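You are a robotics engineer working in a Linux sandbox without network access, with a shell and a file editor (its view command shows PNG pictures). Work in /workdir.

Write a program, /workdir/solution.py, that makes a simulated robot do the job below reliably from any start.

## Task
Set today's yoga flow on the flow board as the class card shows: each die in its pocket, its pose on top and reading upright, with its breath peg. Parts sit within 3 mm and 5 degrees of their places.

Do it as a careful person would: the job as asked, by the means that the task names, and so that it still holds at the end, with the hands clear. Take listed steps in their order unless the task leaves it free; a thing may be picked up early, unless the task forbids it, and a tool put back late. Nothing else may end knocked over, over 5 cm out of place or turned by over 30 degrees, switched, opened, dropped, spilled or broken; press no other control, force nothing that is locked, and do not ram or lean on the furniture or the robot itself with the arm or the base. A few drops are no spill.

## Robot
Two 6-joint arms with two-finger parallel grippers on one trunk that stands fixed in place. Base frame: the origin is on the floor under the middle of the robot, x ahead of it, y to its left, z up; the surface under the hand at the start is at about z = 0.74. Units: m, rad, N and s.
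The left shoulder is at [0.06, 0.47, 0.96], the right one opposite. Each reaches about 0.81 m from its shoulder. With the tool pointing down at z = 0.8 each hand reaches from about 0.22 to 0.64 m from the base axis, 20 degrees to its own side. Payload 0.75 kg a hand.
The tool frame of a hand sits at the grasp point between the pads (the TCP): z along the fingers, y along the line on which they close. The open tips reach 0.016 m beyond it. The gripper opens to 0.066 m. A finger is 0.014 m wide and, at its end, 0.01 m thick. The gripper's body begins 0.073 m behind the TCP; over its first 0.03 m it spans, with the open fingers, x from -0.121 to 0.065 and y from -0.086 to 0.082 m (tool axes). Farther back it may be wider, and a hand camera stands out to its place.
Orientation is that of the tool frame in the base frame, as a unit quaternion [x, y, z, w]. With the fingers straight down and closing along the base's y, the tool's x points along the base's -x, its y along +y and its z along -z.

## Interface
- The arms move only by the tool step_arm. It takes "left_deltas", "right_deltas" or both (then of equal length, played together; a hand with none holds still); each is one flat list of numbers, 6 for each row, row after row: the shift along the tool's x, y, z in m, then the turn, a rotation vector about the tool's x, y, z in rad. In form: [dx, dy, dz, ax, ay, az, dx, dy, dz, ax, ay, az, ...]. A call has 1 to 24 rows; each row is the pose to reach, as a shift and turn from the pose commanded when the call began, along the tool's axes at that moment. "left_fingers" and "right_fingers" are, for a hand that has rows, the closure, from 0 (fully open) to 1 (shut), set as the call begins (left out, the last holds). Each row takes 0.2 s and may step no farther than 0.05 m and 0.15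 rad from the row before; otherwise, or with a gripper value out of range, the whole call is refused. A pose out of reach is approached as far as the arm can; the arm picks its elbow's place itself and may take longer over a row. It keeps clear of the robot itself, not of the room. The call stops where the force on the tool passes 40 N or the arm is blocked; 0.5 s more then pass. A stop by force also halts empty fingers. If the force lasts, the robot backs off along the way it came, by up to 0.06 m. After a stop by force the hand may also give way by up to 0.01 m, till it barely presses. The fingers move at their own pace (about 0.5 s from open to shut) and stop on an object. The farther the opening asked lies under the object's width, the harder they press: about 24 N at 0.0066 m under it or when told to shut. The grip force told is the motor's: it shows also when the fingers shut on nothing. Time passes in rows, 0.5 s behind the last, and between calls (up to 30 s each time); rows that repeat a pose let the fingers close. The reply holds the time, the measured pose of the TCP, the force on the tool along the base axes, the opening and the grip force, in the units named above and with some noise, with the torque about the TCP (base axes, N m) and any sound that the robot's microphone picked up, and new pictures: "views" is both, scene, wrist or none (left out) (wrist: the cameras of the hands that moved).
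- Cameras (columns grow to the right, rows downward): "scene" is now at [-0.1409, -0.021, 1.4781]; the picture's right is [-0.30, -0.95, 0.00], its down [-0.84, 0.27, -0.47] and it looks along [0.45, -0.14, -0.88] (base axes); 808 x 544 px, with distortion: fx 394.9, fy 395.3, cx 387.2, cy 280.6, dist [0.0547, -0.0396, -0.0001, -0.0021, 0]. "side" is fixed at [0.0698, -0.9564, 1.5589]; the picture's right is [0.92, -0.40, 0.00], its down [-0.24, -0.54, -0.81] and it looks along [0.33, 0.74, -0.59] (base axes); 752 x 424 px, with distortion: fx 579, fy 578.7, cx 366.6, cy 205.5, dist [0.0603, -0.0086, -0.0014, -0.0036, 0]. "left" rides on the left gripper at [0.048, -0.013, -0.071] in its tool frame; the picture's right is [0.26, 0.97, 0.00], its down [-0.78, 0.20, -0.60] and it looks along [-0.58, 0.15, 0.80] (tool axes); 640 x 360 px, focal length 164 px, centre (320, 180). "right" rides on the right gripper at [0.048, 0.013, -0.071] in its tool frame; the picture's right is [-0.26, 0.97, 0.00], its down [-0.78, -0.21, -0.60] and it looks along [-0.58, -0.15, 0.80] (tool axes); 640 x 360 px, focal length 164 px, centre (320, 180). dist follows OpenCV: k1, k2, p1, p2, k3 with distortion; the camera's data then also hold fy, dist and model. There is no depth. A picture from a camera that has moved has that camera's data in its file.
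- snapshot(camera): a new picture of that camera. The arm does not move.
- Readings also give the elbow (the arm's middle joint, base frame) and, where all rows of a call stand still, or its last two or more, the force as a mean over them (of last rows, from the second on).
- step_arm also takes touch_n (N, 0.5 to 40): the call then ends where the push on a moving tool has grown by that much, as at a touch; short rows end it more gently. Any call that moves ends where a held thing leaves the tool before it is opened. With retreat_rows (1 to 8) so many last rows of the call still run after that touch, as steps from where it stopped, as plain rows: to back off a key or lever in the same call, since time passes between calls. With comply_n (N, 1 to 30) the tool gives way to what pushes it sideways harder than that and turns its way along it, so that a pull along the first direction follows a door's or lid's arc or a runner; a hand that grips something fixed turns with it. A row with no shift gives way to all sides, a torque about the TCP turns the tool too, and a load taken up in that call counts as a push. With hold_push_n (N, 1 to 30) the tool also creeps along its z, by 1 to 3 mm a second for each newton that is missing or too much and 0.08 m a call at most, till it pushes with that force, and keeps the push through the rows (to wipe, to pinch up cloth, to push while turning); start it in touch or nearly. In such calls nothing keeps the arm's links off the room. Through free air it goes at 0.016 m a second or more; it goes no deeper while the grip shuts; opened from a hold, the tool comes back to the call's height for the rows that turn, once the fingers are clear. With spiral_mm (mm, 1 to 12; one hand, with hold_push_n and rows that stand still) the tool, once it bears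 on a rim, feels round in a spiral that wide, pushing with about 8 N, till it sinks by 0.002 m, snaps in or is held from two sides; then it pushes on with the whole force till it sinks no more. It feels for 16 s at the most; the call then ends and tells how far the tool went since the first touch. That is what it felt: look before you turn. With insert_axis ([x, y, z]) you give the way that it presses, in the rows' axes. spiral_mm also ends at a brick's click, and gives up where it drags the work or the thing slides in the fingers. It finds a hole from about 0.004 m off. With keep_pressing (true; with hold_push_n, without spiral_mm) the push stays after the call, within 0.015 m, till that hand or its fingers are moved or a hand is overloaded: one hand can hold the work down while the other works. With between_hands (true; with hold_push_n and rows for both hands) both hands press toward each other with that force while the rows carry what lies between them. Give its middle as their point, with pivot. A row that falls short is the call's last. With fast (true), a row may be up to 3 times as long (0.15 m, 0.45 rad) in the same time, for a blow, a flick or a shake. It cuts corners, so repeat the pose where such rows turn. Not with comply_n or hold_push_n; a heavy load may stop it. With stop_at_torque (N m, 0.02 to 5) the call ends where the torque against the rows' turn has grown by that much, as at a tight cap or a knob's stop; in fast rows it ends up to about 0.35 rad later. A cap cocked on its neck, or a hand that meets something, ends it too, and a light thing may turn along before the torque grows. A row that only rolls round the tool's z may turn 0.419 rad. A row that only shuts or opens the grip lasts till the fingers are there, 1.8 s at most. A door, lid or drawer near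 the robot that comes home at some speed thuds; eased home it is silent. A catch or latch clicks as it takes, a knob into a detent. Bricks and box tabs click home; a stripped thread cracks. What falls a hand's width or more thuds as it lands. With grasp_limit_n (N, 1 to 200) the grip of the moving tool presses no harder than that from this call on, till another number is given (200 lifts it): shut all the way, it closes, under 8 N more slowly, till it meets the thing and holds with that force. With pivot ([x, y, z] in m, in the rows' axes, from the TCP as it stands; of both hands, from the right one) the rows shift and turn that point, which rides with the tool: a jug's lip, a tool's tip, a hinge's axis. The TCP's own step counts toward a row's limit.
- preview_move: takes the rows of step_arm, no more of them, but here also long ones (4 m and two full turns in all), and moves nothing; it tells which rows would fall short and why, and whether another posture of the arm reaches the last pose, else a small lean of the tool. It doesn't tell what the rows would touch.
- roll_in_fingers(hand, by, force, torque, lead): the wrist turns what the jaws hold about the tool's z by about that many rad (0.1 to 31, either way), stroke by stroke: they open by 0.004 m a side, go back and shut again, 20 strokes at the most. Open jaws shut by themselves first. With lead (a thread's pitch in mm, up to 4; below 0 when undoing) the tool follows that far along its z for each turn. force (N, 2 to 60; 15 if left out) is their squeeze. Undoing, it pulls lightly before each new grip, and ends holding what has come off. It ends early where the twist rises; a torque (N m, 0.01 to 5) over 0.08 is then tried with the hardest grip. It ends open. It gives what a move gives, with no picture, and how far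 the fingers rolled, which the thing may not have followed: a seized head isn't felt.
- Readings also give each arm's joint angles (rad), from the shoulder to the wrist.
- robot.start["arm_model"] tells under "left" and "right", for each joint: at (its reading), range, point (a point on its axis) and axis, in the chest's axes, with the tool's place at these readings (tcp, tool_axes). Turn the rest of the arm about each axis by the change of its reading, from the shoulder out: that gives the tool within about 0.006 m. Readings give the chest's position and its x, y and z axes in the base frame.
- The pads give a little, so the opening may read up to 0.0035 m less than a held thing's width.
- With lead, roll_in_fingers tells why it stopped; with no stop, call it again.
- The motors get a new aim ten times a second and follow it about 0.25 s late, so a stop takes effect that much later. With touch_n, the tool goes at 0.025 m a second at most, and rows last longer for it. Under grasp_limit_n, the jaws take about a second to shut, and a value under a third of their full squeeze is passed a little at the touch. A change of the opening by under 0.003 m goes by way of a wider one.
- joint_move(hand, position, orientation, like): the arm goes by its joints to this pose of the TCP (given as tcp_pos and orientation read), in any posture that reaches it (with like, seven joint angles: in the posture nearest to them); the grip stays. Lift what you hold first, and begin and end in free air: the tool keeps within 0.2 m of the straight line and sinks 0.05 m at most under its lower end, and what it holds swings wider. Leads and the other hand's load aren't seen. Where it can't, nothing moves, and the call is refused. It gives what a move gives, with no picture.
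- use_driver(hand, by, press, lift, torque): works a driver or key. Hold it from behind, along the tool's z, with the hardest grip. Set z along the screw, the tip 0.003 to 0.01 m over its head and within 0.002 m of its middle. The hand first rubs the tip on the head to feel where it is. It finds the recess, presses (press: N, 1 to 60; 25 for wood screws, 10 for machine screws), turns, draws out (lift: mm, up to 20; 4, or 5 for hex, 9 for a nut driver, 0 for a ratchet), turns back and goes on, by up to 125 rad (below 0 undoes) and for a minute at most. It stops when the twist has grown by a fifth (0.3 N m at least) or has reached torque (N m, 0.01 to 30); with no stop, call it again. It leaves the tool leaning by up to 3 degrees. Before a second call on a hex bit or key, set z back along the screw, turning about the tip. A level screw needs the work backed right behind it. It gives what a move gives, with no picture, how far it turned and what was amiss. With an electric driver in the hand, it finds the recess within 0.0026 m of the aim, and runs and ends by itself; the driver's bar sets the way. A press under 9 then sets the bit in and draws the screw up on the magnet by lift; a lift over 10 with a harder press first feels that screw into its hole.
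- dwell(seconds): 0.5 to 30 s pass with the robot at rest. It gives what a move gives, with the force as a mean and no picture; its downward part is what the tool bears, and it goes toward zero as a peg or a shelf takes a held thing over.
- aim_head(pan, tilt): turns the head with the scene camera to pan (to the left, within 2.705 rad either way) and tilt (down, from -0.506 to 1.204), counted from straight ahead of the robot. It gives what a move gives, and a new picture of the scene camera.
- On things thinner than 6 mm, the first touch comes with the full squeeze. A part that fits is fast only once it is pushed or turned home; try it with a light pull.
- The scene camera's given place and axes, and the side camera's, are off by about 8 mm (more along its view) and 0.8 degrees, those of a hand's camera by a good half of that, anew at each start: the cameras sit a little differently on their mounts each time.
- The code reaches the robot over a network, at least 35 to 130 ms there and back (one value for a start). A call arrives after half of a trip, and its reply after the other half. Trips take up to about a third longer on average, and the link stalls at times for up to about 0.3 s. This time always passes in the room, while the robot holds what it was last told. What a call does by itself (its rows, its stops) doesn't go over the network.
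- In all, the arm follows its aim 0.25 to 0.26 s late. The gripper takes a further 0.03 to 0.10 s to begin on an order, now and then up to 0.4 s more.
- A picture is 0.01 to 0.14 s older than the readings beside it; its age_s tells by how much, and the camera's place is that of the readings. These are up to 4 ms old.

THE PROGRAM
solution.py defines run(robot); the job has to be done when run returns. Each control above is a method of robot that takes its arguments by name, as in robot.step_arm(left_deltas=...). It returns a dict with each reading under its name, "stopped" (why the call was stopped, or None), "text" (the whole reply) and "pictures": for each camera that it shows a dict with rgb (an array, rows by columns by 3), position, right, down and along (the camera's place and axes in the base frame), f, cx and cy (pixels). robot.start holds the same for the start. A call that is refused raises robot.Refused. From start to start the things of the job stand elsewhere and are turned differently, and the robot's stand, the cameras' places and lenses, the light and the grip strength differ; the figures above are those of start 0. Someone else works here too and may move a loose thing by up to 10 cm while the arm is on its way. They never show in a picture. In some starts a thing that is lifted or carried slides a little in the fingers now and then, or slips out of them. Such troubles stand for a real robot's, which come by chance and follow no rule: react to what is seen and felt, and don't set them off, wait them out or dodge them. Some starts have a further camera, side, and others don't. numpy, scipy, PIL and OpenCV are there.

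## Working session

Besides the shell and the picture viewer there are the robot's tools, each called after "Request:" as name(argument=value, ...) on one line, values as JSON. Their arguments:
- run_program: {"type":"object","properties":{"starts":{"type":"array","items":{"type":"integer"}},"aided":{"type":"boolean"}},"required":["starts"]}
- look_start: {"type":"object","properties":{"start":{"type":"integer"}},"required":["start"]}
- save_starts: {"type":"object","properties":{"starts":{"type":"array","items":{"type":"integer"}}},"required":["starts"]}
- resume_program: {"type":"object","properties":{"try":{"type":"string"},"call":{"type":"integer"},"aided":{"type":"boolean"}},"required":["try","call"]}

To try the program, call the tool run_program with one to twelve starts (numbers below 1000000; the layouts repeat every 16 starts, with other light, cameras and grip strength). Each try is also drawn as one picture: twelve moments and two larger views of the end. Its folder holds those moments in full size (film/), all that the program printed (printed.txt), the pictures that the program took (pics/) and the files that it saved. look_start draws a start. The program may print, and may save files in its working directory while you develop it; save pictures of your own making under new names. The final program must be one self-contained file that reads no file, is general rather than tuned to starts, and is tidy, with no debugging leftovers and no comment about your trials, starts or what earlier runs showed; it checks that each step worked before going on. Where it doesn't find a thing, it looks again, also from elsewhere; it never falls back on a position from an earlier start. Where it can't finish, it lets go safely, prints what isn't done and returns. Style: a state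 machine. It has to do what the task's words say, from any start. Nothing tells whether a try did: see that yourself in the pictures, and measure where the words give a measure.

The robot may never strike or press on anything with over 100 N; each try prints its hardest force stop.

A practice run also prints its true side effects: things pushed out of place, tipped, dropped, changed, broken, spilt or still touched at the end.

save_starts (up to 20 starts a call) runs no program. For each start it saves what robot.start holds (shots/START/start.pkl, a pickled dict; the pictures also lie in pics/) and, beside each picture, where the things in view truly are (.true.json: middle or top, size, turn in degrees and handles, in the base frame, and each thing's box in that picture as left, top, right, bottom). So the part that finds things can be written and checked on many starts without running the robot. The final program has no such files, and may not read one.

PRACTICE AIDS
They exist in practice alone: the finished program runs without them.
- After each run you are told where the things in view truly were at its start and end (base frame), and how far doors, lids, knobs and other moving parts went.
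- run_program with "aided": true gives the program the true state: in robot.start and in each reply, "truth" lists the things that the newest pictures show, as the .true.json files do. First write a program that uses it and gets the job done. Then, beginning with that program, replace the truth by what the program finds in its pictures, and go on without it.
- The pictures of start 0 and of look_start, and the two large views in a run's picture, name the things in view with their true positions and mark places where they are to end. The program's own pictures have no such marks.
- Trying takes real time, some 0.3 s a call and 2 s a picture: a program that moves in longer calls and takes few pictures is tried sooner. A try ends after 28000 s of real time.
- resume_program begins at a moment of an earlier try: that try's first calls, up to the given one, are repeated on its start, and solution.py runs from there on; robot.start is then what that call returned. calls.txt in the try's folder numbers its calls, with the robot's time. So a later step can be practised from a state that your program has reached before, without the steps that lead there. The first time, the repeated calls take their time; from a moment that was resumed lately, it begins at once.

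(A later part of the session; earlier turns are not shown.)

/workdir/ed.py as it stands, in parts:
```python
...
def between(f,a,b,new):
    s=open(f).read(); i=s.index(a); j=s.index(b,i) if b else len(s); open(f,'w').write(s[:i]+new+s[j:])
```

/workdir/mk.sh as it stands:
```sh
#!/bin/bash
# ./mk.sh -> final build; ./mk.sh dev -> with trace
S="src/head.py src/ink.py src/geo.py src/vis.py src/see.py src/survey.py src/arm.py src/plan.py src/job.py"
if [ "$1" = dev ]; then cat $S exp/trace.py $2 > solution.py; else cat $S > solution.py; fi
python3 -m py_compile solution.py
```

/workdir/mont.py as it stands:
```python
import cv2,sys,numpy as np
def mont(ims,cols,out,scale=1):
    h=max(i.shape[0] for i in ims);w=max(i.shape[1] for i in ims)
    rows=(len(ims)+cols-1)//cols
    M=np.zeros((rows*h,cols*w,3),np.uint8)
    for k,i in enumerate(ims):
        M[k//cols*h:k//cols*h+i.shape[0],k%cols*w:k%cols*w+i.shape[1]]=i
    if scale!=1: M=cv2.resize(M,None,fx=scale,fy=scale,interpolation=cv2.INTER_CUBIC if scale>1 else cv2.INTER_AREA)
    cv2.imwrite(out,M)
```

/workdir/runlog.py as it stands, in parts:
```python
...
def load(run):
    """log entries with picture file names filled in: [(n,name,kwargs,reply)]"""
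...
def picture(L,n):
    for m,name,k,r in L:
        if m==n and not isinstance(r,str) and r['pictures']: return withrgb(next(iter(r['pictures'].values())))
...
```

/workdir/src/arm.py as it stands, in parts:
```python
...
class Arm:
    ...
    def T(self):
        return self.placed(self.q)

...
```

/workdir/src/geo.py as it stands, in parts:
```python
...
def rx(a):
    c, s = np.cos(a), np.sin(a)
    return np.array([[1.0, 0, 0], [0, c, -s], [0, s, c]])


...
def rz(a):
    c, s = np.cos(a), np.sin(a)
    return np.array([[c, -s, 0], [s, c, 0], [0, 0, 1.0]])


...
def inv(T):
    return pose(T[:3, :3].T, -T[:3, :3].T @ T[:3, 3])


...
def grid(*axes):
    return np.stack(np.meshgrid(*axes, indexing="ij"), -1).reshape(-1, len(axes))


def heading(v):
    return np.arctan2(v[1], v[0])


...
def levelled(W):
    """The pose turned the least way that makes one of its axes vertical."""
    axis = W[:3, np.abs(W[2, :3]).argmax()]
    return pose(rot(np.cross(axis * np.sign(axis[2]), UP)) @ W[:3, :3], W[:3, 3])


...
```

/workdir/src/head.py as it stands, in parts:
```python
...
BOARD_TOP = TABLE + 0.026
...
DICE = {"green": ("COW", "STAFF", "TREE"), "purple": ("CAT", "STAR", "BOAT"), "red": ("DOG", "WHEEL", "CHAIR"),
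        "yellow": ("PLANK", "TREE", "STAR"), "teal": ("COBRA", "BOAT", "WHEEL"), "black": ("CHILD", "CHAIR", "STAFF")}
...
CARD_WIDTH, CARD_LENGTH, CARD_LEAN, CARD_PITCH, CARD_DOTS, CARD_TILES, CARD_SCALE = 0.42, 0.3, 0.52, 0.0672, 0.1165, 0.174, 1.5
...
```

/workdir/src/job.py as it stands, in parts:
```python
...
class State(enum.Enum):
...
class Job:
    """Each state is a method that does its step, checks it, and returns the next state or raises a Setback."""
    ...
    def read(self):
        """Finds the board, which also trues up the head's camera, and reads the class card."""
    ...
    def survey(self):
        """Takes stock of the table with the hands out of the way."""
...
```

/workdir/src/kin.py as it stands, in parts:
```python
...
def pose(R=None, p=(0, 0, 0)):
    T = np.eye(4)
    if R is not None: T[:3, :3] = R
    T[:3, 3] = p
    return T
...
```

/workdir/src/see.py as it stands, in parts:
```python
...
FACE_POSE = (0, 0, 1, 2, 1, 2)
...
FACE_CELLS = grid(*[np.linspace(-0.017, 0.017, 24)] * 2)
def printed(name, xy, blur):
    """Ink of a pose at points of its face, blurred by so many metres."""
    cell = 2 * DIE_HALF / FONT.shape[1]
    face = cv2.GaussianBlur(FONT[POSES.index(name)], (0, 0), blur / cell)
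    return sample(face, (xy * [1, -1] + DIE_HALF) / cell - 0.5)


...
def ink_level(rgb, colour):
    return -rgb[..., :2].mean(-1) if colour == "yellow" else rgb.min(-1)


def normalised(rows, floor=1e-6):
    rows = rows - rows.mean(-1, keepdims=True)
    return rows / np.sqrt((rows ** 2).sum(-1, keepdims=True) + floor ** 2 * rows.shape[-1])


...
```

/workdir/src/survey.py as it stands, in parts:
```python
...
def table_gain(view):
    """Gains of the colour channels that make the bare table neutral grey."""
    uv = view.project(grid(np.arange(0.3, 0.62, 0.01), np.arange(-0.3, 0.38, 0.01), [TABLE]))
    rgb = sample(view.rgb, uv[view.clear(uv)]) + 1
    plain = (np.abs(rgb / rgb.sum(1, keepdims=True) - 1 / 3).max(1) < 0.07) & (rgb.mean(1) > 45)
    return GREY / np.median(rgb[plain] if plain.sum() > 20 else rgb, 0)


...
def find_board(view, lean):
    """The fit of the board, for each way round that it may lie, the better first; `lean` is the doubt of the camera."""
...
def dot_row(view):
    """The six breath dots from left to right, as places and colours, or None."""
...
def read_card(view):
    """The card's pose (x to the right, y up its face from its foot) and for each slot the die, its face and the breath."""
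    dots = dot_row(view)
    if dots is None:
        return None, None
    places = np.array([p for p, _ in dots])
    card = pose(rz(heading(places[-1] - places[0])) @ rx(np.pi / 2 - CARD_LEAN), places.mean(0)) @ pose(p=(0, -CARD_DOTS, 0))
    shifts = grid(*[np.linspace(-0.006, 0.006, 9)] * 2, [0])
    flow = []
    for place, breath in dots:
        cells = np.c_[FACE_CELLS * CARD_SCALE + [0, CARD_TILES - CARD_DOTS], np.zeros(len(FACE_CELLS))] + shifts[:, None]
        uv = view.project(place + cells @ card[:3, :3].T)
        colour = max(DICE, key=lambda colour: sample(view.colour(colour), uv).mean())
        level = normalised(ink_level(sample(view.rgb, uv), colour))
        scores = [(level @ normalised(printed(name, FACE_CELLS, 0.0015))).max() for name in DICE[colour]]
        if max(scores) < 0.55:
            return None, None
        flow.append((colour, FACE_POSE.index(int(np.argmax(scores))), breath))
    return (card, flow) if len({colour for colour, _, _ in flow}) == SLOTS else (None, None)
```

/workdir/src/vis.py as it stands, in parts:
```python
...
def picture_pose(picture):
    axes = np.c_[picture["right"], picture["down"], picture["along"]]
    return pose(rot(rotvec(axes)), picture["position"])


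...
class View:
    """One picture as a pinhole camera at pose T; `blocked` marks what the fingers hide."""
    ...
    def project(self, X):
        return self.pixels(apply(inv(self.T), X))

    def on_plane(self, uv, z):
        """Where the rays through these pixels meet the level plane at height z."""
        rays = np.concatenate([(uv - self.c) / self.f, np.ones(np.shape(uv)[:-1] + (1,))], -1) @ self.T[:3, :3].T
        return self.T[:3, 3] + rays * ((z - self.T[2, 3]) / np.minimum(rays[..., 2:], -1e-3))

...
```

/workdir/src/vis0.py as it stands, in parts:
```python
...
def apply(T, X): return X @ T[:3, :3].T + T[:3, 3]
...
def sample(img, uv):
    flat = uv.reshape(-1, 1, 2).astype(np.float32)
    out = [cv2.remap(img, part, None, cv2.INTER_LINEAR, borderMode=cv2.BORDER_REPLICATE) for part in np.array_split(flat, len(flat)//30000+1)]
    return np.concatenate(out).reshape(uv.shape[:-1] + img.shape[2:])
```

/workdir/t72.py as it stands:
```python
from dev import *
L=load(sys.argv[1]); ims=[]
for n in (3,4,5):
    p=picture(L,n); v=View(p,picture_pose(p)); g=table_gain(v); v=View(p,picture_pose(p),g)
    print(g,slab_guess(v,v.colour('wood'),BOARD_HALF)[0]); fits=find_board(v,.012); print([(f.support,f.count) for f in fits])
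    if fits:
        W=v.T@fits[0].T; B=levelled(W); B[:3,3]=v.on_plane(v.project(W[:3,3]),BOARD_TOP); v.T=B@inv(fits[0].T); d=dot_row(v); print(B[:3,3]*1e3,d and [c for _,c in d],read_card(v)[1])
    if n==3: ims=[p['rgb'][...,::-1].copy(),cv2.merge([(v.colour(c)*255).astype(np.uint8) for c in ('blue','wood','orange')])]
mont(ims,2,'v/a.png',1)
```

```bash
cd /workdir && sed -n 300,570p src/job.py; cat exp/trace.py; cat dev.py
```

```text
                    starts = likely_poses(view, "wood", BOARD_CREASES, T, pivot, arm.camera_spread(pivot)[1], 6)
                    fit = self.fit_board(view, starts, belief(0.03, 0.08), pivot, T)
                    if fit.support > 0.6:
                        arm.learn(self.board, fit, pivot)
        return State.CHOOSE if self.able_arms() == self.arms else State.SURVEY

    def board_outlooks(self, arm):
        along = self.board[:3, 0] * np.sign(self.board[1, 0]) * -SIDE[arm.hand]
        for u, height, yaw, tilt in CALIBRATION:
            yield from self.outlook(arm, self.board[:3, 3] + u * along + (-0.07, 0, height), yaw, tilt)

    def outlook(self, arm, place, yaw, tilt, farthest=0.22):
        """The tool pose at this place, drawn toward the shoulder as far as it must be, as a list that is empty if there is none."""
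        terrain, outward = self.terrain(), unit((place - SHOULDER[arm.hand]) * (1, 1, 0))
        poses = (tool(place - back * outward, heading(outward) / 2 + yaw, np.radians(tilt)) for back in np.arange(0, farthest, 0.03))
        return list(itertools.islice((G for G in poses if pose_cost(arm, moved(G, -0.03 * UP), FULL_OPENING, terrain) < 1), 1))

    def able_arms(self):
        return [arm for arm in self.arms if arm.lessons >= 2]

    def search(self):
        """Looks for the missing parts with the head turned elsewhere, then with the hands' cameras from above."""
        self.searches += 1
        for view, farthest in self.search_views():
            self.take_in(self.parts_in(view, farthest))
            if not self.missing():
                break
        return State.CHOOSE

    def search_views(self):
        for arm in self.arms:
            self.park(arm)
        for aim in HEAD_AIMS[1:]:
            yield self.head_view(*aim), 2.0
        for arm in self.able_arms():
            self.take_over(arm)
            for place in grid((0.6, 0.36), (0.3, 0.15, 0.0), [0.9]) * (1, -SIDE[arm.hand], 1):
                for G in self.outlook(arm, place, 0.4 * SIDE[arm.hand], 20):
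                    self.travel(arm, G, FULL_OPENING)
                    yield arm.look(), 2 * NEAR

    def take_over(self, arm):
        """Makes this arm the working one."""
        self.park(next(other for other in self.arms if other is not arm))
        self.arm = arm

    def partners(self):
        """For each open place its loose part, if seen: pegs go where one arm can take them, and stay where they sit."""
        def cost(place, part):
            ends = np.array([part.W[:3, 3], (self.board @ place.P)[:3, 3]])
            stretch = min((np.maximum(np.linalg.norm(ends - SHOULDER[hand], axis=1) - 0.6, 0) ** 2).sum() for hand in SIDE)
            return 100 * (place.colour != part.colour) + stretch - (np.linalg.norm(ends[0] - ends[1]) < 0.008)

        places = [place for place in self.places if not place.filled]
        costs = np.reshape([cost(place, part) for place in places for part in self.loose], (len(places), len(self.loose)))
        return {places[i]: self.loose[j] for i, j in zip(*linear_sum_assignment(costs)) if costs[i, j] < 50}

    def choose(self):
        """Picks the next place: one that leaves room for the others, and whose part is easy to fetch as things stand."""
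        if not self.able_arms():
            print("Neither hand's camera makes out the board.")
            return State.FINISH
        if self.missing() and self.searches < 1:
            return State.SEARCH
        if self.order is None:
            bare = Terrain([ROBOT_PLATE, apply(self.board, corners_of(BOARD_HALF))] + card_strips(self.card), [])
            self.order = filling_order(self.able_arms(), bare, self.board, self.places)
        step, regret = (table[sum(place.filled << i for i, place in enumerate(self.places))] for table in self.order)
        regret = regret + [0.4 * place.tries for place in self.places]
        partners, best = self.partners(), np.inf
        for i in np.argsort(regret):
            place = self.places[i]
            part, goal = partners.get(place), self.board @ place.P
            if part is None or place.tries >= TRIES or best < regret[i] + 0.35 or any(
                    gap(other.W, goal)[0] < other.kind.radius + place.kind.radius for other in self.loose if other is not part):
                continue
            planner = Planner(self.able_arms(), self.terrain(part), part.kind, goal, self.spots, self.shunned)
            overturn = np.arccos(np.clip(part.W[2, :3] @ goal[2, :3], -1, 1))
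            cost = planner.pick(part.W)[0]
            excess = regret[i] + (20 if cost == np.inf and part.distance > NEAR else max(cost - step[i] - overturn, 0))
            if excess < best:
                best, self.place, self.part, self.planner, planned = excess, place, part, planner, cost < np.inf
        if best < np.inf:
            self.place.tries += 1
            return State.APPROACH if planned else State.INSPECT
        return State.SEARCH if self.missing() and self.searches < 3 else State.FINISH

    def inspect(self):
        """Takes a closer look at a part for which, as seen from afar, there is no way."""
        place = self.part.W[:3, 3] + 0.08 * UP
        for arm in sorted(self.able_arms(), key=lambda arm: np.linalg.norm(place - SHOULDER[arm.hand])):
            for G in self.outlook(arm, place, 0.0, 20, 0.1):
                self.take_over(arm)
                self.travel(arm, G, 0.04)
                self.locate()
                return State.SURVEY if self.is_seated() else State.CHOOSE
        raise Setback(f"the {self.part} is out of reach")

    def approach(self):
        """Brings a hand over the part and makes sure of its pose."""
        part, near, relieved = self.part, None, None
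        for _ in range(5):
            cost, arm, G, self.hold = self.planner.pick(part.W, near, relieved)
            if cost == np.inf:
                raise Setback(f"no way to grip the {part}")
            self.G = G
            if near is not None and arm is near[0] and close(G, near[1], 0.012, 0.25):
                return State.GRASP
            self.take_over(arm)
            self.travel(arm, moved(G, HOVER * UP), part.kind.opening(self.hold))
            self.locate()
            if near is not None and arm is not near[0]:
                relieved = near[0]
            near = (arm, G)
            if self.is_seated():
                return State.SURVEY
        raise Setback(f"the {part} does not keep its place")

    def is_seated(self):
        """Whether the part, as just seen, sits in its place; if so, the place is filled. Depth is seen less well than the rest."""
        part, place = self.part, self.place
        if gap(part.W, self.board @ place.P)[0] > 0.012:
            return False
        seat = place.seat(self.sight_board(self.board, 0.005, 0.03), part.W)
        miss, ray = part.W[:3, 3] - seat[:3, 3], unit(seat[:3, 3] - self.view.T[:3, 3])
        if abs(miss @ ray) < 0.006 and np.linalg.norm(np.cross(miss, ray)) < 0.0025 and gap(part.W, seat)[1] < 0.09:
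            place.filled, self.searches = True, 0
            self.loose.remove(part)
        return place.filled

    def grasp(self):
        """Lowers the hand, shuts it and lifts the part."""
        arm, part, G = self.arm, self.part, self.G
        self.shunned.append((arm.hand, G))
        part.distance = np.inf
        arm.glide(moved(G, 0.035 * UP), G, step=0.01)
        if gap(arm.T, G)[0] > 0.007:
            raise Setback("the hand does not get down to the part")
        arm.fingers(0.0, rows=5)
        if abs(arm.width - part.kind.widths[self.hold]) > 0.005:
            raise Setback(f"the fingers missed the {part}")
        self.H = part.kind.gripped(inv(arm.T) @ part.W, self.hold)
        arm.glide(moved(arm.T, HOVER * UP), step=0.015)
        self.sight_held()
        self.shunned.pop()
        return State.CARRY

    def carry(self):
        """Takes the part to above its place, or above a free spot where it is set down to be gripped anew."""
        arm = self.arm
        for _ in range(4):
            goal, final = self.planner.put(arm, self.H, self.hold)
            if goal is None:
                raise Setback("no way to put the part down")
            self.G = goal @ inv(self.H)
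            self.travel(arm, moved(self.G, HOVER * UP), self.part.kind.opening(self.hold), self.part, self.H)
            self.sight_held()
            if close(goal @ inv(self.H), self.G, 0.01, 0.12):
                self.G = goal @ inv(self.H) if final else moved(self.G, (goal[2, 3] - (self.G @ self.H)[2, 3]) * UP)
                return State.INSERT if final else State.SET_DOWN
        raise Setback("the part keeps sliding in the fingers")

    def set_down(self):
        arm, part = self.arm, self.part
        arm.glide(moved(self.G, 0.02 * UP), self.G, step=0.008)
        W = arm.T @ self.H
        self.let_go()
        part.W = part.kind.resting(levelled(W)[:3, :3], W[:3, 3])
        self.locate()
        self.place.tries += 0.25
        return State.APPROACH if self.place.tries < TRIES else State.SURVEY

    def insert(self):
        """Lowers the part into its place and stirs it if it bears on the rim. Each new try is corrected by the last miss."""
        arm, part, place, sink = self.arm, self.part, self.place, self.part.kind.sink
        board = self.sight_board(self.board, 0.005, 0.03)
        if gap(board @ place.P, self.board @ place.P)[0] > 0.012:
            raise Setback("the board has moved")
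        bias = np.zeros(3)

        def over(height, shift):
            """The tool's pose with the part's foot so high over the rim."""
            return moved(place.seat(board, arm.T @ self.H), (sink + height) * board[:3, 2] + shift) @ inv(self.H)

        def felt_depth():
            return (over(0, bias)[:3, 3] - arm.T[:3, 3]) @ board[:3, 2]

        def seen_miss():
            """From the middle of the rim to the part's foot."""
            nonlocal board
            self.sight_held(settled=True)
            with contextlib.suppress(Setback):
                board = self.sight_board(board, 0.002, 0.015)
            rim = moved(board @ place.P, (sink - part.kind.foot) * board[:3, 2])[:3, 3]
            return apply(part.W @ inv(place.seat(board, part.W)), rim - sink * board[:3, 2]) - rim

        arm.glide(over(0.025, bias), over(0.008, bias), step=0.012)
        bias -= 0.6 * (seen_miss() - 0.008 * board[:3, 2])
        H = self.H
        for hop in range(HOPS):
            if self.H is not H and self.planner.cost(arm, over(0.003 - sink, 0 * UP), self.hold) == np.inf:
                arm.glide(moved(arm.T, 0.03 * UP), step=0.012)
                return State.CARRY
            dither = 0.0005 * np.sqrt(hop) * rz(2.4 * hop)[:, 0]
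            arm.glide(*(over(height, bias + dither) for height in (0.008, 0.004, -0.006)), step=0.004)
            if felt_depth() < 0.004:
                arm.glide(*(over(height, bias + dither + rz(hop) @ shift) for height, shift in STIRRING))
            if felt_depth() > 0.004:
                arm.glide(moved(arm.T, (felt_depth() - sink - 0.0015) * UP), step=0.003)
            depth = felt_depth()
            try:
                miss = seen_miss()
            except Setback:
                if depth < 0.006 or not arm.holding:
                    raise
                miss = -depth * UP
            height = miss @ board[:3, 2]
            if depth > 0.006 and height < -0.006:
                self.let_go()
                part.W = place.seat(board, part.W)
                return State.CHECK
            bias -= 0.4 * (miss - dither) * (1, 1, 0) + np.clip(height + depth, -0.002, 0.002) * UP
            arm.glide(moved(arm.T, (0.008 + max(depth, 0)) * UP), step=0.005)
        raise Setback(f"the {part} does not go into {place.name}")

    def check(self):
        self.locate()
        if not self.is_seated():
            print(f"CHECK: the {self.part} does not sit in {self.place.name}")
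        return State.SURVEY

    def recover(self):
        """Frees the hand after a setback; a part that it still holds is first put on the table."""
        arm = self.arm
        if arm is not None:
            if arm.stopped:
                arm.swing(moved(arm.T, 0.02 * UP))
            if self.H is not None and arm.holding:
                self.put_away()
            self.H = None
            arm.fingers(max(0.03, min(arm.width + 0.012, FULL_OPENING)))
            stop = raised(arm, arm.T, min(arm.T[2, 3] + HOVER, 1.06))
            if stop is not None:
                arm.glide(arm.placed(stop), step=0.012)
        return State.SURVEY if self.places else State.FINISH

    def put_away(self):
        arm, part, H = self.arm, self.part, self.H
        self.H = None
        terrain, opening = self.terrain(part), part.kind.opening(self.hold)
        goals = [part.kind.resting(rz(yaw) @ (arm.T @ H)[:3, :3], spot) @ inv(H) for spot in self.spots for yaw in YAWS]
        cost, k = min(((pose_cost(arm, G, opening, terrain) + gap(G, arm.T)[0], k) for k, G in enumerate(goals)), default=(np.inf, 0))
        if cost < np.inf:
            arm.glide(moved(arm.T, 0.02 * UP), step=0.01)
            self.travel(arm, moved(goals[k], HOVER * UP), opening, part, H)
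            arm.glide(goals[k], step=0.008)

    def finish(self):
        if self.H is not None:
            self.recover()
        for arm in self.arms:
            self.park(arm)
        return State.DONE


def run(robot):
    Job(robot).run()


# ======== development trace
import pickle, time, traceback
np.set_printoptions(precision=1,suppress=True,linewidth=200,sign=' ')
LOG=[]; NOTE=[]
def say(*a): NOTE.append(' '.join(str(x) for x in a))
class Spy:
    def __init__(s,r): s.r=r; s.start=r.start; s.Refused=r.Refused; s.t=0; s.n=0; s.things=[]; s.log('start',{},r.start)
    def log(s,n,k,r):
        s.t=r.get('t',s.t); s.things=r.get('truth') or s.things; r=dict(r)
        r['pictures']={c:{x:y for x,y in p.items() if x!='rgb'} for c,p in (r.get('pictures') or {}).items()}; LOG.append((s.n,n,k,r))
    def __getattr__(s,n):
        def f(**k):
            try: r=getattr(s.r,n)(**k)
            except s.Refused as e: LOG.append((s.n,n,k,str(e))); raise
            s.n+=1; s.log(n,k,r)
            if r.get('stopped'): say('    STOP',s.n,r['stopped'])
            m=[l for l in r.get('text','').split('\n') if 'sound' in l or 'heard' in l]
            if m: say('    SOUND',s.n,m)
            return r
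        return f
def mm(v): return np.array2string(np.asarray(v)*1e3)
def dg(R): return np.array2string(np.degrees(rotvec(R[:3,:3])))
def desc(a,G):
    z=G[:3,2]; y=G[:3,1]; yaw=heading(np.cross(y,UP)); tilt=np.degrees(np.arctan2(z@rz(yaw)[:,0],-z[2]))
    return '%s(%d,%d)@%s'%(a.hand[0].upper(),np.degrees(yaw),round(tilt),(G[:3,3]*1e3).round().astype(int))
def wrapped(name,after):
    f=getattr(Job,name)
    def g(self,*a,**k):
        before=None if self.part is None else self.part.W.copy()
        try: r=f(self,*a,**k)
        except (Setback,self.robot.Refused) as e: say('  !!',name,'#%d'%self.robot.n,e); raise
        after(self,r,before,*a); return r
    setattr(Job,name,g)
def st(name,extra=lambda j:''):
    wrapped(name,lambda j,r,b:say('%s #%d t=%.0f ->%s %s'%(name,j.robot.n,j.robot.t,r.name,extra(j))))
st('read'); st('inspect'); st('calibrate'); st('recover'); st('finish'); st('search'); st('set_down'); st('insert'); st('check',lambda j:j.place.filled)
st('survey',lambda j:'%s board %s %.1f spots %d'%(' '.join(p.colour[:3]+('_' if p.kind is PEG and abs(p.W[2,2])<.5 else '') for p in j.loose),mm(j.board[:2,3]),np.degrees(heading(j.board[:3,0])),len(j.spots)))
st('choose',lambda j:'' if j.part is None else '=========== %s %s at %s'%(j.place.name,j.part.colour,mm(j.part.W[:3,3])))
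st('approach',lambda j:desc(j.arm,j.G)+' hold %d'%j.hold)
st('grasp',lambda j:'w %.1f'%(j.arm.width*1e3)); st('carry',lambda j:desc(j.arm,j.G))
wrapped('locate',lambda j,r,b:say('    locate #%d'%j.robot.n,mm(j.part.W[:3,3]-b[:3,3]),dg(j.part.W@inv(b)) if j.part.kind is DIE else j.part.W[:3,2]*10))
def _held(j,r,b,*a):
    H=j.arm.mount@ST[-1] if ST else j.H; e=''
    if getattr(j,'_H',None) is not None and j._n==j.place.tries and j._p is j.part:
        D=j._H; e='d %s %s'%(mm(H[:3,3]-D[:3,3]),dg(H@inv(D)) if j.part.kind is DIE else np.degrees(np.cross(D[:3,2],H[:3,2])))
    j._H,j._n,j._p=H,j.place.tries,j.part; j._last='H %s %s %s'%(mm(H[:3,3]),e,SC[-1])
    if sys._getframe(2).f_code.co_name!='seen_miss': say('    held #%d'%j.robot.n,j._last)
wrapped('sight_held',_held)
def _board(j,r,b,*a):
    B=r; f=FB[-1]; S=j.place.seat(B,j.part.W); foot=(0,0,-j.part.kind.foot); off=j.part.W[:3,:3]@(j.part.W[:3,:3].T@S[:3,:3]@foot if j.part.kind is DIE and 0 else np.array(foot))+j.part.W[:3,3]-apply(S,np.array(foot))
    say('    board #%d %.2f/%d'%(j.robot.n,f.support,f.count),'loc',mm((B@j.place.P-j.board@j.place.P)[:3,3]),'off',mm(off),dg(j.part.W@inv(S)),'F',j.arm.reply[j.arm.hand+'_force'],j._last if sys._getframe(2).f_code.co_name=='seen_miss' else SC[-1])
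wrapped('sight_board',_board)
import sys
FB=[]; _fb=Job.fit_board
def _f2(j,*a): FB.append(_fb(j,*a)); return FB[-1]
Job.fit_board=_f2
_glide=Arm.glide
def _g(a,*goals,**k):
    _glide(a,*goals,**k)
    if sys._getframe(1).f_code.co_name in ('insert','grasp','set_down'): say('      glide #%d'%a.robot.n,'lag',mm(a.T[:3,3]-goals[-1][:3,3]),'z %.1f'%(a.T[2,3]*1e3))
Arm.glide=_g
SC=['']; ST=[]
for _k in (DIE,PEG):
    def _s(*a,_f=_k.sight):
        s,T=_f(*a); SC.append('s%.2f'%s); ST.append(T) 
        if s<=.4: say('    poor sight %.2f'%s)
        return s,T
    _k.sight=_s
_lp=Job.look_at_part
def _lp2(j):
    s=_lp(j); CASES.append(dict(n=j.robot.n,why=sys._getframe(1).f_code.co_name,hand=j.arm.hand,T=j.arm.T,mount=j.arm.mount,gain=j.arm.gain,width=j.arm.width,H=j.H,kind=j.part.kind.name,colour=j.part.colour,W=j.part.W,board=j.board,place=j.place.name,filled=[p.filled for p in j.places],loose=[(p.kind.name,p.colour,p.W) for p in j.loose],holder=j.holder))
    if s>.05: say('    hidden %.2f'%s)
    return s
Job.look_at_part=_lp2; CASES=[]
_learn=Arm.learn
def _l(a,B,f,pv):
    e=untwist(inv(a.T)@B@inv(f.T)@inv(a.mount)); say('    cal',a.hand,mm(e[:3]),np.degrees(e[3:]),'%.2f/%d'%(f.support,f.count)); _learn(a,B,f,pv)
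Arm.learn=_l
def verdict(spy):
    T=spy.aim_head(pan=.1,tilt=.9)['truth']; b=[t for t in T if t['name']=='flow board'][0]; B=pose(rz(np.radians(b['yaw'])),b['centre']); bad=[]
    for s,(c,p) in enumerate(zip(DICE,'blue orange orange blue blue orange'.split())):
        for nm,X in ((c+' pose die',pocket_point(s)+.021*UP),(p+' breath peg',hole_point(s)+.0175*UP)):
            if not any(t['name']==nm and np.linalg.norm(apply(B,X)-t['centre'])<.004 and abs(apply(B,X)[2]-t['centre'][2])<.0016 and t['tilt']<4 and ('peg' in nm or abs(wrap(t['yaw']-b['yaw'],360))<4) for t in T): bad.append((s+1,nm))
    print('VERDICT',bad or 'ok')
def run(robot):
    spy=Spy(robot); t0=time.time()
    try:
        Job(spy).run()
        if robot.start.get('truth') is not None: verdict(spy)
    except Exception: say(traceback.format_exc()); print(traceback.format_exc()[-1500:])
    finally:
        print('calls',spy.n,'t',spy.t,'real %.0f cpu %.0f'%(time.time()-t0,time.process_time()))
        if 'replay' in vars(robot): print('\n'.join(NOTE[-robot.replay:]))
        else: pickle.dump(LOG,open('log.pkl','wb')); pickle.dump(CASES,open('cases.pkl','wb')); open('trace.txt','w').write('\n'.join(NOTE)+'\n')
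import pickle,json,glob,sys,time
from mont import mont
import os
for _m in ['head','ink','geo','vis','see','survey','arm','plan','job']:
    if os.path.exists(f'src/{_m}.py'): exec(compile(open(f'src/{_m}.py').read(),f'src/{_m}.py','exec'))
np.set_printoptions(precision=1,suppress=True,linewidth=200,sign=' ')
def rd(r,h): return pose(Rotation.from_quat(r[h+'_orientation']).as_matrix(), r[h+'_tcp_pos'])
def canvas(view,z=2): return cv2.resize(np.clip(view.rgb[...,::-1],0,255).astype(np.uint8),None,fx=z,fy=z,interpolation=cv2.INTER_CUBIC)
def dots(im,uv,col,z=2,r=1):
    for u in uv:
        if np.abs(u).max()<3000: cv2.circle(im,(int((u[0]+.5)*z*8-4),int((u[1]+.5)*z*8-4)),r*8,col,-1,shift=3)
def looks(runs,tags=None):
    """yield (run, tag, hand, View, state, truth) for logged wrist looks"""
    for run in runs:
        L=pickle.load(open(run+'/log.pkl','rb')); pic=None
        for tag,n,k,r in L:
            if n=='snapshot': pic=r
            if n=='state' and (tags is None or tag in tags):
                h=k['hand']; v=View(pic['pictures'][h],k['T']@k['mount'],k['gain']); v.block_fingers(k['mount'],k['width'])
                yield run,tag,h,v,k,pic.get('truth')
def surveys(runs):
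    for run in runs:
        L=pickle.load(open(run+'/log.pkl','rb'))
        for tag,n,k,r in L:
            if n=='aim_head': yield run,r['pictures']['scene'],r.get('truth')
def layout(s):
    out={}
    for f in sorted(glob.glob(f'shots/{s%16}/pics/*.true.json')):
        d=json.load(open(f))
        for t in (d if isinstance(d,list) else d['things']): out[(t['name'],tuple(t['centre']))]=t
    return list(out.values())
from runlog import load,picture
def cases(pattern,test=lambda c:True):
    for run in sorted(glob.glob('runs/'+pattern)):
        L=load(run)
        for c in pickle.load(open(run+'/cases.pkl','rb')):
            c['run']=run
            if test(c):
                v=View(picture(L,c['n']),c['T']@c['mount'],c['gain']); v.block_fingers(c['mount'],c['width']); yield c,v
FLOW=[(c,0,b) for c,b in zip(DICE,'blue orange orange blue blue orange'.split())]
def light(c,v):
    """a Job with what the case knows"""
    j=Job.__new__(Job); K={'die':DIE,'peg':PEG}; j.board,j.holder=c['board'],c['holder']
    j.loose=[Part(K[k],col,W) for k,col,W in c['loose']]; j.places=places_of(FLOW)
    for p,f in zip(j.places,c['filled']): p.filled=f
    j.part=min(j.loose,key=lambda p:gap(p.W,c['W'])[0]+(p.colour!=c['colour'])); j.part.W=c['W']; j.place=[p for p in j.places if p.name==c['place']][0]
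    class A:
        mount=c['mount']; T=c['T']; hand=c['hand']; width=c['width']
        def look(s): return v
    j.arm=A(); j.H=c['H']; return j
_L={}
def truth(c,name=None):
    if c['run'] not in _L: _L[c['run']]=load(c['run'])
    T=[r.get('truth') for n,nm,k,r in _L[c['run']] if n==c['n'] and not isinstance(r,str)][0] or []
    return [t for t in T if name is None or t['name'].startswith(name)]
```

```bash
cd /workdir && cat > t73.py <<'E'
from dev import *
L=load('runs/016_start57'); ims=[]
for n in (3,4,5):
    p=picture(L,n); v=View(p,picture_pose(p)); g=table_gain(v); v=View(p,picture_pose(p),g)
    fits=find_board(v,.012)
    W=v.T@fits[0].T; B=levelled(W); B[:3,3]=v.on_plane(v.project(W[:3,3]),BOARD_TOP); v.T=B@inv(fits[0].T); dots_=dot_row(v)
    if dots_ is None: print('no dots'); continue
    places = np.array([p for p, _ in dots_])
    card = pose(rz(heading(places[-1] - places[0])) @ rx(np.pi / 2 - CARD_LEAN), places.mean(0)) @ pose(p=(0, -CARD_DOTS, 0))
    shifts = grid(*[np.linspace(-0.006, 0.006, 9)] * 2, [0])
    for place, breath in dots_:
        cells = np.c_[FACE_CELLS * CARD_SCALE + [0, CARD_TILES - CARD_DOTS], np.zeros(len(FACE_CELLS))] + shifts[:, None]
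        uv = v.project(place + cells @ card[:3, :3].T)
        cs={c:round(float(sample(v.colour(c), uv).mean()),2) for c in DICE}
        colour=max(cs,key=cs.get)
        level = normalised(ink_level(sample(v.rgb, uv), colour))
        sc={name:round(float((level @ normalised(printed(name, FACE_CELLS, 0.0015))).max()),2) for name in DICE[colour]}
        print(n,breath,cs,sc,np.median(sample(v.rgb,uv).reshape(-1,3),0))
    xs=np.arange(-.22,.22,.0005); ys=np.arange(.3,0,-.0005)
    P=np.stack(list(np.meshgrid(xs,ys))+[np.zeros((len(ys),len(xs)))],-1)
    ims.append(np.clip(sample(v.rgb/g,v.project(apply(card,P))),0,255).astype(np.uint8)[...,::-1].copy())
mont(ims,2,'v/a.png',.8)
E
python3 t73.py
```

```text
3 blue {'green': 0.59, 'purple': 0.0, 'red': 0.0, 'yellow': 0.0, 'teal': 0.0, 'black': 0.0} {'COW': 0.93, 'STAFF': 0.54, 'TREE': 0.47} [ 122.3  175.8  103.9]
3 orange {'green': 0.0, 'purple': 0.65, 'red': 0.0, 'yellow': 0.0, 'teal': 0.0, 'black': 0.0} {'CAT': 0.95, 'STAR': 0.39, 'BOAT': 0.34} [ 155.2  114.4  196. ]
3 orange {'green': 0.0, 'purple': 0.0, 'red': 0.57, 'yellow': 0.0, 'teal': 0.0, 'black': 0.0} {'DOG': 0.96, 'WHEEL': 0.9, 'CHAIR': 0.51} [ 210.5  101.6   93.7]
3 blue {'green': 0.0, 'purple': 0.0, 'red': 0.0, 'yellow': 0.93, 'teal': 0.0, 'black': 0.0} {'PLANK': 0.97, 'TREE': 0.6, 'STAR': 0.44} [ 227.4  207.7   81.6]
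3 blue {'green': 0.0, 'purple': 0.0, 'red': 0.0, 'yellow': 0.0, 'teal': 0.69, 'black': 0.0} {'COBRA': 0.95, 'BOAT': 0.61, 'WHEEL': 0.47} [  76.5  161.1  167.9]
3 orange {'green': 0.0, 'purple': 0.0, 'red': 0.0, 'yellow': 0.0, 'teal': 0.0, 'black': 0.0} {'COW': 0.52, 'STAFF': 0.51, 'TREE': 0.67} [ 90.9  90.4  93.4]
4 blue {'green': 0.6, 'purple': 0.0, 'red': 0.0, 'yellow': 0.0, 'teal': 0.0, 'black': 0.0} {'COW': 0.94, 'STAFF': 0.58, 'TREE': 0.47} [ 119.7  174.   100.7]
4 orange {'green': 0.0, 'purple': 0.64, 'red': 0.0, 'yellow': 0.0, 'teal': 0.0, 'black': 0.0} {'CAT': 0.98, 'STAR': 0.35, 'BOAT': 0.35} [ 152.8  112.4  195.2]
4 orange {'green': 0.0, 'purple': 0.0, 'red': 0.58, 'yellow': 0.0, 'teal': 0.0, 'black': 0.0} {'DOG': 0.97, 'WHEEL': 0.88, 'CHAIR': 0.48} [ 209.4  100.1   92.4]
4 blue {'green': 0.0, 'purple': 0.0, 'red': 0.0, 'yellow': 0.93, 'teal': 0.0, 'black': 0.0} {'PLANK': 0.99, 'TREE': 0.54, 'STAR': 0.41} [ 226.   207.1   81.4]
4 blue {'green': 0.0, 'purple': 0.0, 'red': 0.0, 'yellow': 0.0, 'teal': 0.68, 'black': 0.0} {'COBRA': 0.94, 'BOAT': 0.63, 'WHEEL': 0.47} [  76.9  161.2  167.9]
4 orange {'green': 0.0, 'purple': 0.0, 'red': 0.0, 'yellow': 0.0, 'teal': 0.0, 'black': 0.0} {'COW': 0.51, 'STAFF': 0.49, 'TREE': 0.73} [ 92.2  91.6  94.2]
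5 blue {'green': 0.61, 'purple': 0.0, 'red': 0.0, 'yellow': 0.0, 'teal': 0.0, 'black': 0.0} {'COW': 0.92, 'STAFF': 0.54, 'TREE': 0.48} [ 119.3  172.8  100.4]
5 orange {'green': 0.0, 'purple': 0.65, 'red': 0.0, 'yellow': 0.0, 'teal': 0.0, 'black': 0.0} {'CAT': 0.97, 'STAR': 0.36, 'BOAT': 0.33} [ 153.9  112.7  194.1]
5 orange {'green': 0.0, 'purple': 0.0, 'red': 0.59, 'yellow': 0.0, 'teal': 0.0, 'black': 0.0} {'DOG': 0.97, 'WHEEL': 0.89, 'CHAIR': 0.52} [ 211.3  100.3   92.2]
5 blue {'green': 0.0, 'purple': 0.0, 'red': 0.0, 'yellow': 0.93, 'teal': 0.0, 'black': 0.0} {'PLANK': 0.98, 'TREE': 0.53, 'STAR': 0.41} [ 228.1  207.7   81. ]
5 blue {'green': 0.0, 'purple': 0.0, 'red': 0.0, 'yellow': 0.0, 'teal': 0.68, 'black': 0.0} {'COBRA': 0.97, 'BOAT': 0.62, 'WHEEL': 0.46} [  73.8  158.8  165.6]
5 orange {'green': 0.0, 'purple': 0.0, 'red': 0.0, 'yellow': 0.0, 'teal': 0.0, 'black': 0.0} {'COW': 0.53, 'STAFF': 0.49, 'TREE': 0.66} [ 86.9  86.3  89. ]
```

View /workdir/v/a.png

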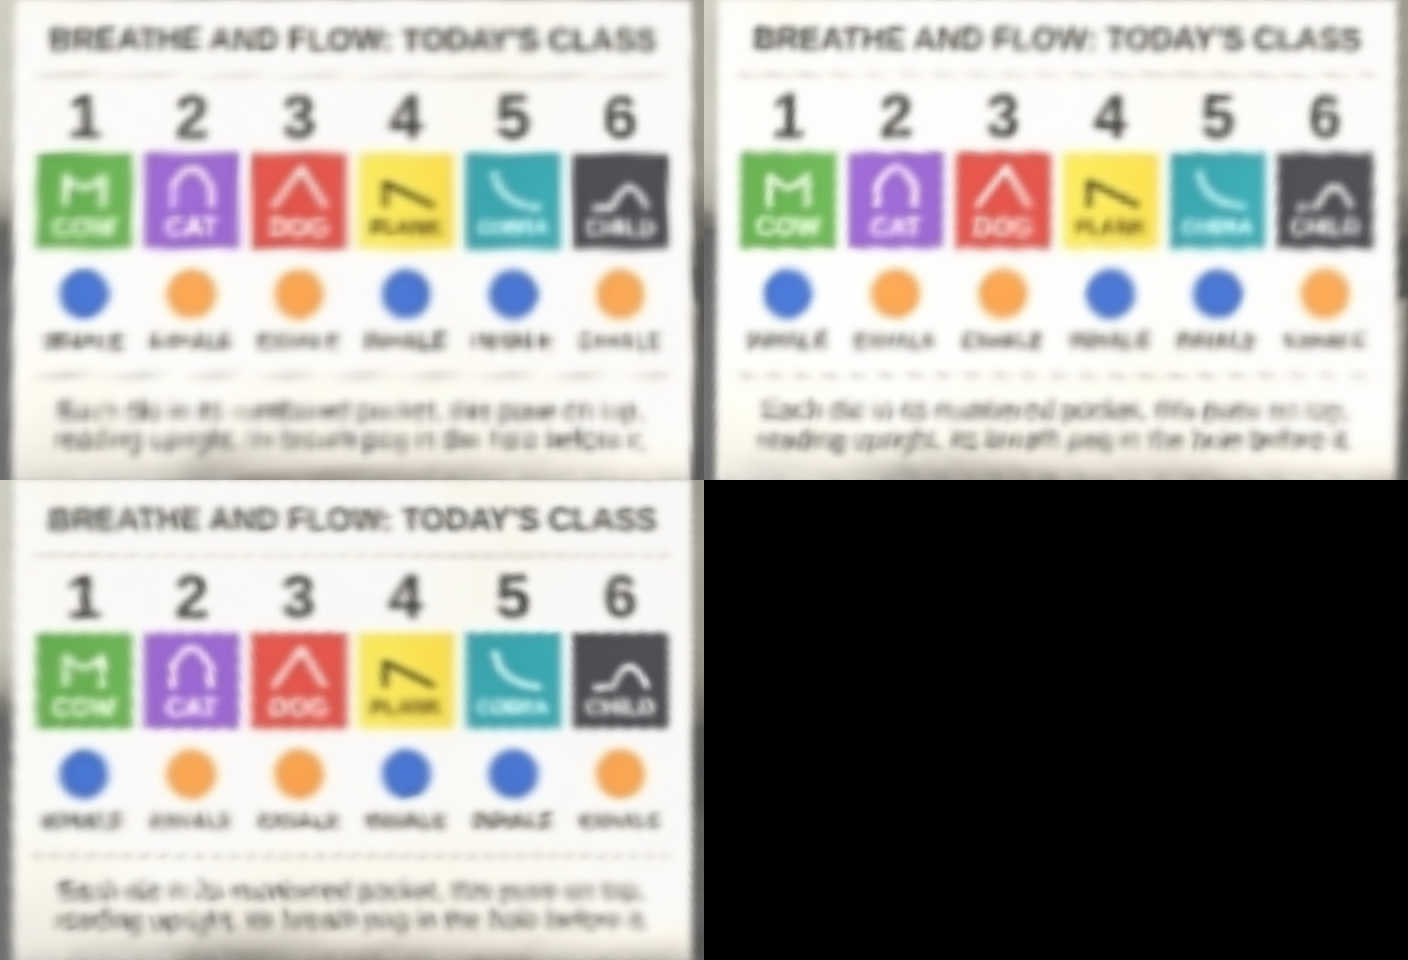

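```bash
cd /workdir && cat ed.py && python3 - <<'E'
from ed import *
between('src/survey.py','    flow = []\n    for place, breath in dots:',None,'') if False else None
s=open('src/survey.py').read()
i=s.index('    flow = []\n    for place, breath in dots:')
s=s[:i]+'''    cells = np.c_[FACE_CELLS * CARD_SCALE + [0, CARD_TILES - CARD_DOTS], np.zeros(len(FACE_CELLS))] + shifts[:, None]
    tiles = [view.project(place + cells @ card[:3, :3].T) for place in places]
    shares = [[0 if colour == "black" else sample(view.colour(colour), uv).mean() for colour in DICE] for uv in tiles]
    flow = []
    for uv, k, (_, breath) in zip(tiles, linear_sum_assignment(shares, maximize=True)[1], dots):
        colour = list(DICE)[k]
        level = normalised(ink_level(sample(view.rgb, uv), colour))
        scores = [(level @ normalised(printed(name, FACE_CELLS, 0.0015))).max() for name in DICE[colour]]
        if max(scores) < 0.7:
            return None, None
        flow.append((colour, FACE_POSE.index(int(np.argmax(scores))), breath))
    return card, flow
'''
open('src/survey.py','w').write(s)
E
python3 t72.py runs/016_start57; cat t68.py; cat exp/drop.py; cat exp/plant.py; cat stats.py
```

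```text
def sub(f,a,b,n=1):
    s=open(f).read(); assert a in s,(f,a); open(f,'w').write(s.replace(a,b) if n==0 else s.replace(a,b,n))
def between(f,a,b,new):
    s=open(f).read(); i=s.index(a); j=s.index(b,i) if b else len(s); open(f,'w').write(s[:i]+new+s[j:])
[ 0.9  0.9  0.9] 0.7839535474777222
[(np.float64(0.8809523809523809), 333), (np.float64(0.4497354497354497), 170)]
[ 571.1  167.5  766. ] ['blue', 'orange', 'orange', 'blue', 'blue', 'orange'] [('green', 0, 'blue'), ('purple', 0, 'orange'), ('red', 0, 'orange'), ('yellow', 0, 'blue'), ('teal', 0, 'blue'), ('black', 0, 'orange')]
[ 0.9  0.9  0.9] 0.7766952514648438
[(np.float64(0.873015873015873), 330), (np.float64(0.5291005291005291), 200)]
[ 573.5  171.   766. ] ['blue', 'orange', 'orange', 'blue', 'blue', 'orange'] [('green', 0, 'blue'), ('purple', 0, 'orange'), ('red', 0, 'orange'), ('yellow', 0, 'blue'), ('teal', 0, 'blue'), ('black', 0, 'orange')]
[ 0.9  0.9  0.9] 0.7934558391571045
[(np.float64(0.8505434782608695), 313), (np.float64(0.44565217391304346), 164)]
[ 569.8  164.1  766. ] ['blue', 'orange', 'orange', 'blue', 'blue', 'orange'] [('green', 0, 'blue'), ('purple', 0, 'orange'), ('red', 0, 'orange'), ('yellow', 0, 'blue'), ('teal', 0, 'blue'), ('black', 0, 'orange')]
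# every survey picture of the given runs: are all unseated parts found, and no others?
from dev import *
from multiprocessing import Pool
from runlog import Replay
import re
def one(run):
    cv2.setNumThreads(1)
    R=Replay(run); L=R.L; out=[]
    j=Job(R); j.arms[0].swing=j.arms[1].swing=lambda G:None
    R.i=3; j.read(); j.park=lambda a:None
    ns=[int(x) for x in re.findall(r'^survey #(\d+)',open(run+'/trace.txt').read(),re.M)][::int(sys.argv[2])]
    for i,(n,nm,k,r) in enumerate(L):
        if n in ns and nm=='aim_head':
            T=r['truth']; b=[t for t in T if t['name']=='flow board'][0]; B=pose(rz(np.radians(b['yaw'])),b['centre'][:2]+[BOARD_TOP]); rest=[t for t in T if 'pose die' in t['name'] or 'breath peg' in t['name']]
            for p in j.places:
                X=(B@p.P)[:3,3]-(0,0,.0055*(p.kind is PEG)); m=[t for t in rest if t['name'].startswith(p.colour) and np.linalg.norm(X-t['centre'])<.004 and t['tilt']<4]
                p.filled=bool(m); rest=[t for t in rest if t not in m]
            was=[p.filled for p in j.places]; R.i=i; j.loose=[]; t0=time.time(); j.survey(); M=j.board@inv(B); s=''
            s+=''.join(' LOST:'+p.name for p,w in zip(j.places,was) if w and not p.filled)
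            for p in j.loose:
                m=[t for t in rest if t['name'].startswith(p.colour) and np.linalg.norm(apply(M,np.array(t['centre']))-p.W[:3,3])<.03]
                if not m: s+=' GHOST:%s%s'%(p.colour,(p.W[:3,3]*1e3).astype(int))
                else:
                    m=min(m,key=lambda t:np.linalg.norm(apply(M,np.array(t['centre']))-p.W[:3,3])); rest.remove(m)
                    if p.kind is PEG and abs(np.degrees(np.arccos(p.W[2,2]))-m['tilt'])>30: s+=' att%d'%m['tilt']
            s+=''.join(' MISS:%s%s t%d'%(t['name'][:6],(np.array(t['centre'])*1e3).astype(int),t['tilt']) for t in rest)
            out.append((n,s))
    msg=run[5:]+' %d:'%len(out); last=None
    for n,s in out:
        key=re.sub(r'\d','',s)
        if s and key!=last: msg+='\n   #%d%s'%(n,s)
        last=key
    return msg
with Pool(2) as p: print('\n'.join(p.map(one,[r for r in sorted(glob.glob('runs/'+sys.argv[1])) if os.path.exists(r+'/trace.txt')],1)))

# ---- practice only: let parts fall at random moments
import os
DROPS=[0]; _send=Arm.send; JOB=[]
_init=Job.__init__
def _i2(j,r):
    _init(j,r); JOB.append(j); j.rng=np.random.default_rng(int(abs(r.start['left_tcp_pos'][0])*1e6)+int(time.time())//600)
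Job.__init__=_i2
def _send2(a,aims,opening=None,**k):
    j=JOB[0] if JOB else None
    f=sys._getframe(1); names=[]
    while f: names.append(f.f_code.co_name); f=f.f_back
    if j and j.H is not None and opening is None and DROPS[0]<MAXDROPS and 'recover' not in names and 'let_go' not in names:
        p=PDROP['insert'] if 'insert' in names else PDROP['carry'] if 'carry' in names else PDROP['other']
        if j.rng.random()<p:
            DROPS[0]+=1; n=len(aims); cut=int(n*(j.rng.random() if 'carry' not in names else j.rng.random()**.4))
            if cut: _send(a,aims[:cut])
            say('    DROP',j.robot.n,j.part,'at',mm((a.T@j.H)[:3,3]))
            _send(a,(list(aims[cut:])+[aims[-1]]*2)[:2] if 'carry' in names else [a.aim]*2,a.width+.007)
            _send(a,[a.aim]*3,0.0)
            raise Setback('dropped on purpose')
    _send(a,aims,opening,**k)
Arm.send=_send2
MAXDROPS=7; PDROP=dict(insert=.07,carry=.22,other=.04)

# ---- practice only: leave pegs at awkward places; no dice
PLANT=['front','pocket','ends','front','pocket','top']; PLANTED=set()
_places=places_of
def places_of(flow):
    P=_places(flow); return P
_choose=Job.choose
def _c2(j):
    for p in j.places[:6]: p.tries=99
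    return _choose(j)
Job.choose=_c2
_carry=Job.carry
def _k2(j):
    if j.place.name in PLANTED or not PLANT: return _carry(j)
    zone=PLANT[0]; arm=j.arm; H=j.H; ter=j.terrain(j.part); opts=[]; s=np.sign(j.board[0,1])
    ps={'front':[(u,-s*.0845,-.016,0) for u in np.arange(-.15,.16,.03)],'ends':[(e*.2345,v,-.016,np.pi/2) for e in (-1,1) for v in (-.03,0)],
        'pocket':[(*pocket_point(k)[:2]+(0,d),.008,a) for k in range(6) for a in (0,np.pi/2,.5) for d in (.006,-.006)],'top':[(u,-s*.02,.01,a) for u in (-.14,-.07,0,.07,.14) for a in (.4,1.3)]}[zone]
    for u,v,z,a in ps:
        for f in (0,np.pi):
            for spin in PEG.spins:
                W=j.board@pose(rz(a+f)@ry(np.pi/2)@spin,(u,v,z)); G=W@inv(H)
                if abs(G[2,1])<.14: opts.append((pose_cost(arm,G,.02,ter),len(opts),G,W))
    c,_,G,W=min(opts,default=(np.inf,0,0,0))
    if c==np.inf: say('    cannot plant',zone); PLANT.append(PLANT.pop(0)); PLANTED.add(j.place.name); return _carry(j)
    PLANT.pop(0); PLANTED.add(j.place.name)
    j.travel(arm,moved(G,HOVER*UP),.03,j.part,H); arm.glide(moved(G,.02*UP),G,step=.008); arm.fingers(arm.width+.005); j.H=None; arm.glide(moved(arm.T,HOVER*UP),step=.01)
    say('    DROP',zone,mm(W[:3,3])); j.place.tries=0; raise Setback('planted '+zone)
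Job.carry=_k2
import sys,re,glob
for run in sorted(sum((glob.glob('runs/'+a) for a in sys.argv[1:]),[])):
    out=[]; cur=None
    for l in open(run+'/trace.txt'):
        if '=====' in l and 'APPROACH' in l: w=l.split('= ')[1].split(); cur=[w[0][0]+w[1]+w[2][:3]]; out.append(cur); hops=0
        elif cur is None: continue
        elif l.startswith('approach') and 'GRASP' in l: cur.append(re.search(r'[LR]\(.*?\)',l)[0]+('D' if int(l.split()[-1])>=24 else ''))
        elif l.startswith('carry'): cur[-1]+='>'+re.search(r'\(.*?\)',l)[0]; hops=-1
        elif l.startswith('    board') and ' H [' in l: hops+=1
        elif l.startswith('insert'): cur.append('h%d'%hops)
        elif l.startswith('  !!') and l.split()[1] in 'approach grasp carry set_down insert check recover survey'.split(): cur.append('!!'+' '.join(l.split()[1:])[:60])
        elif l.startswith('check') and 'False' in l: cur.append('!!unseated')
    print(run); print('\n'.join('   '+' '.join(c) for c in out))
```

```bash
cd /workdir && cat > exp/quick.py <<'E'

# ---- practice only: read, survey, calibrate, and stop
Job.choose=lambda j:State.DONE
def verdict(spy): pass
E
./mk.sh dev exp/quick.py
```

```text
(no output)
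```

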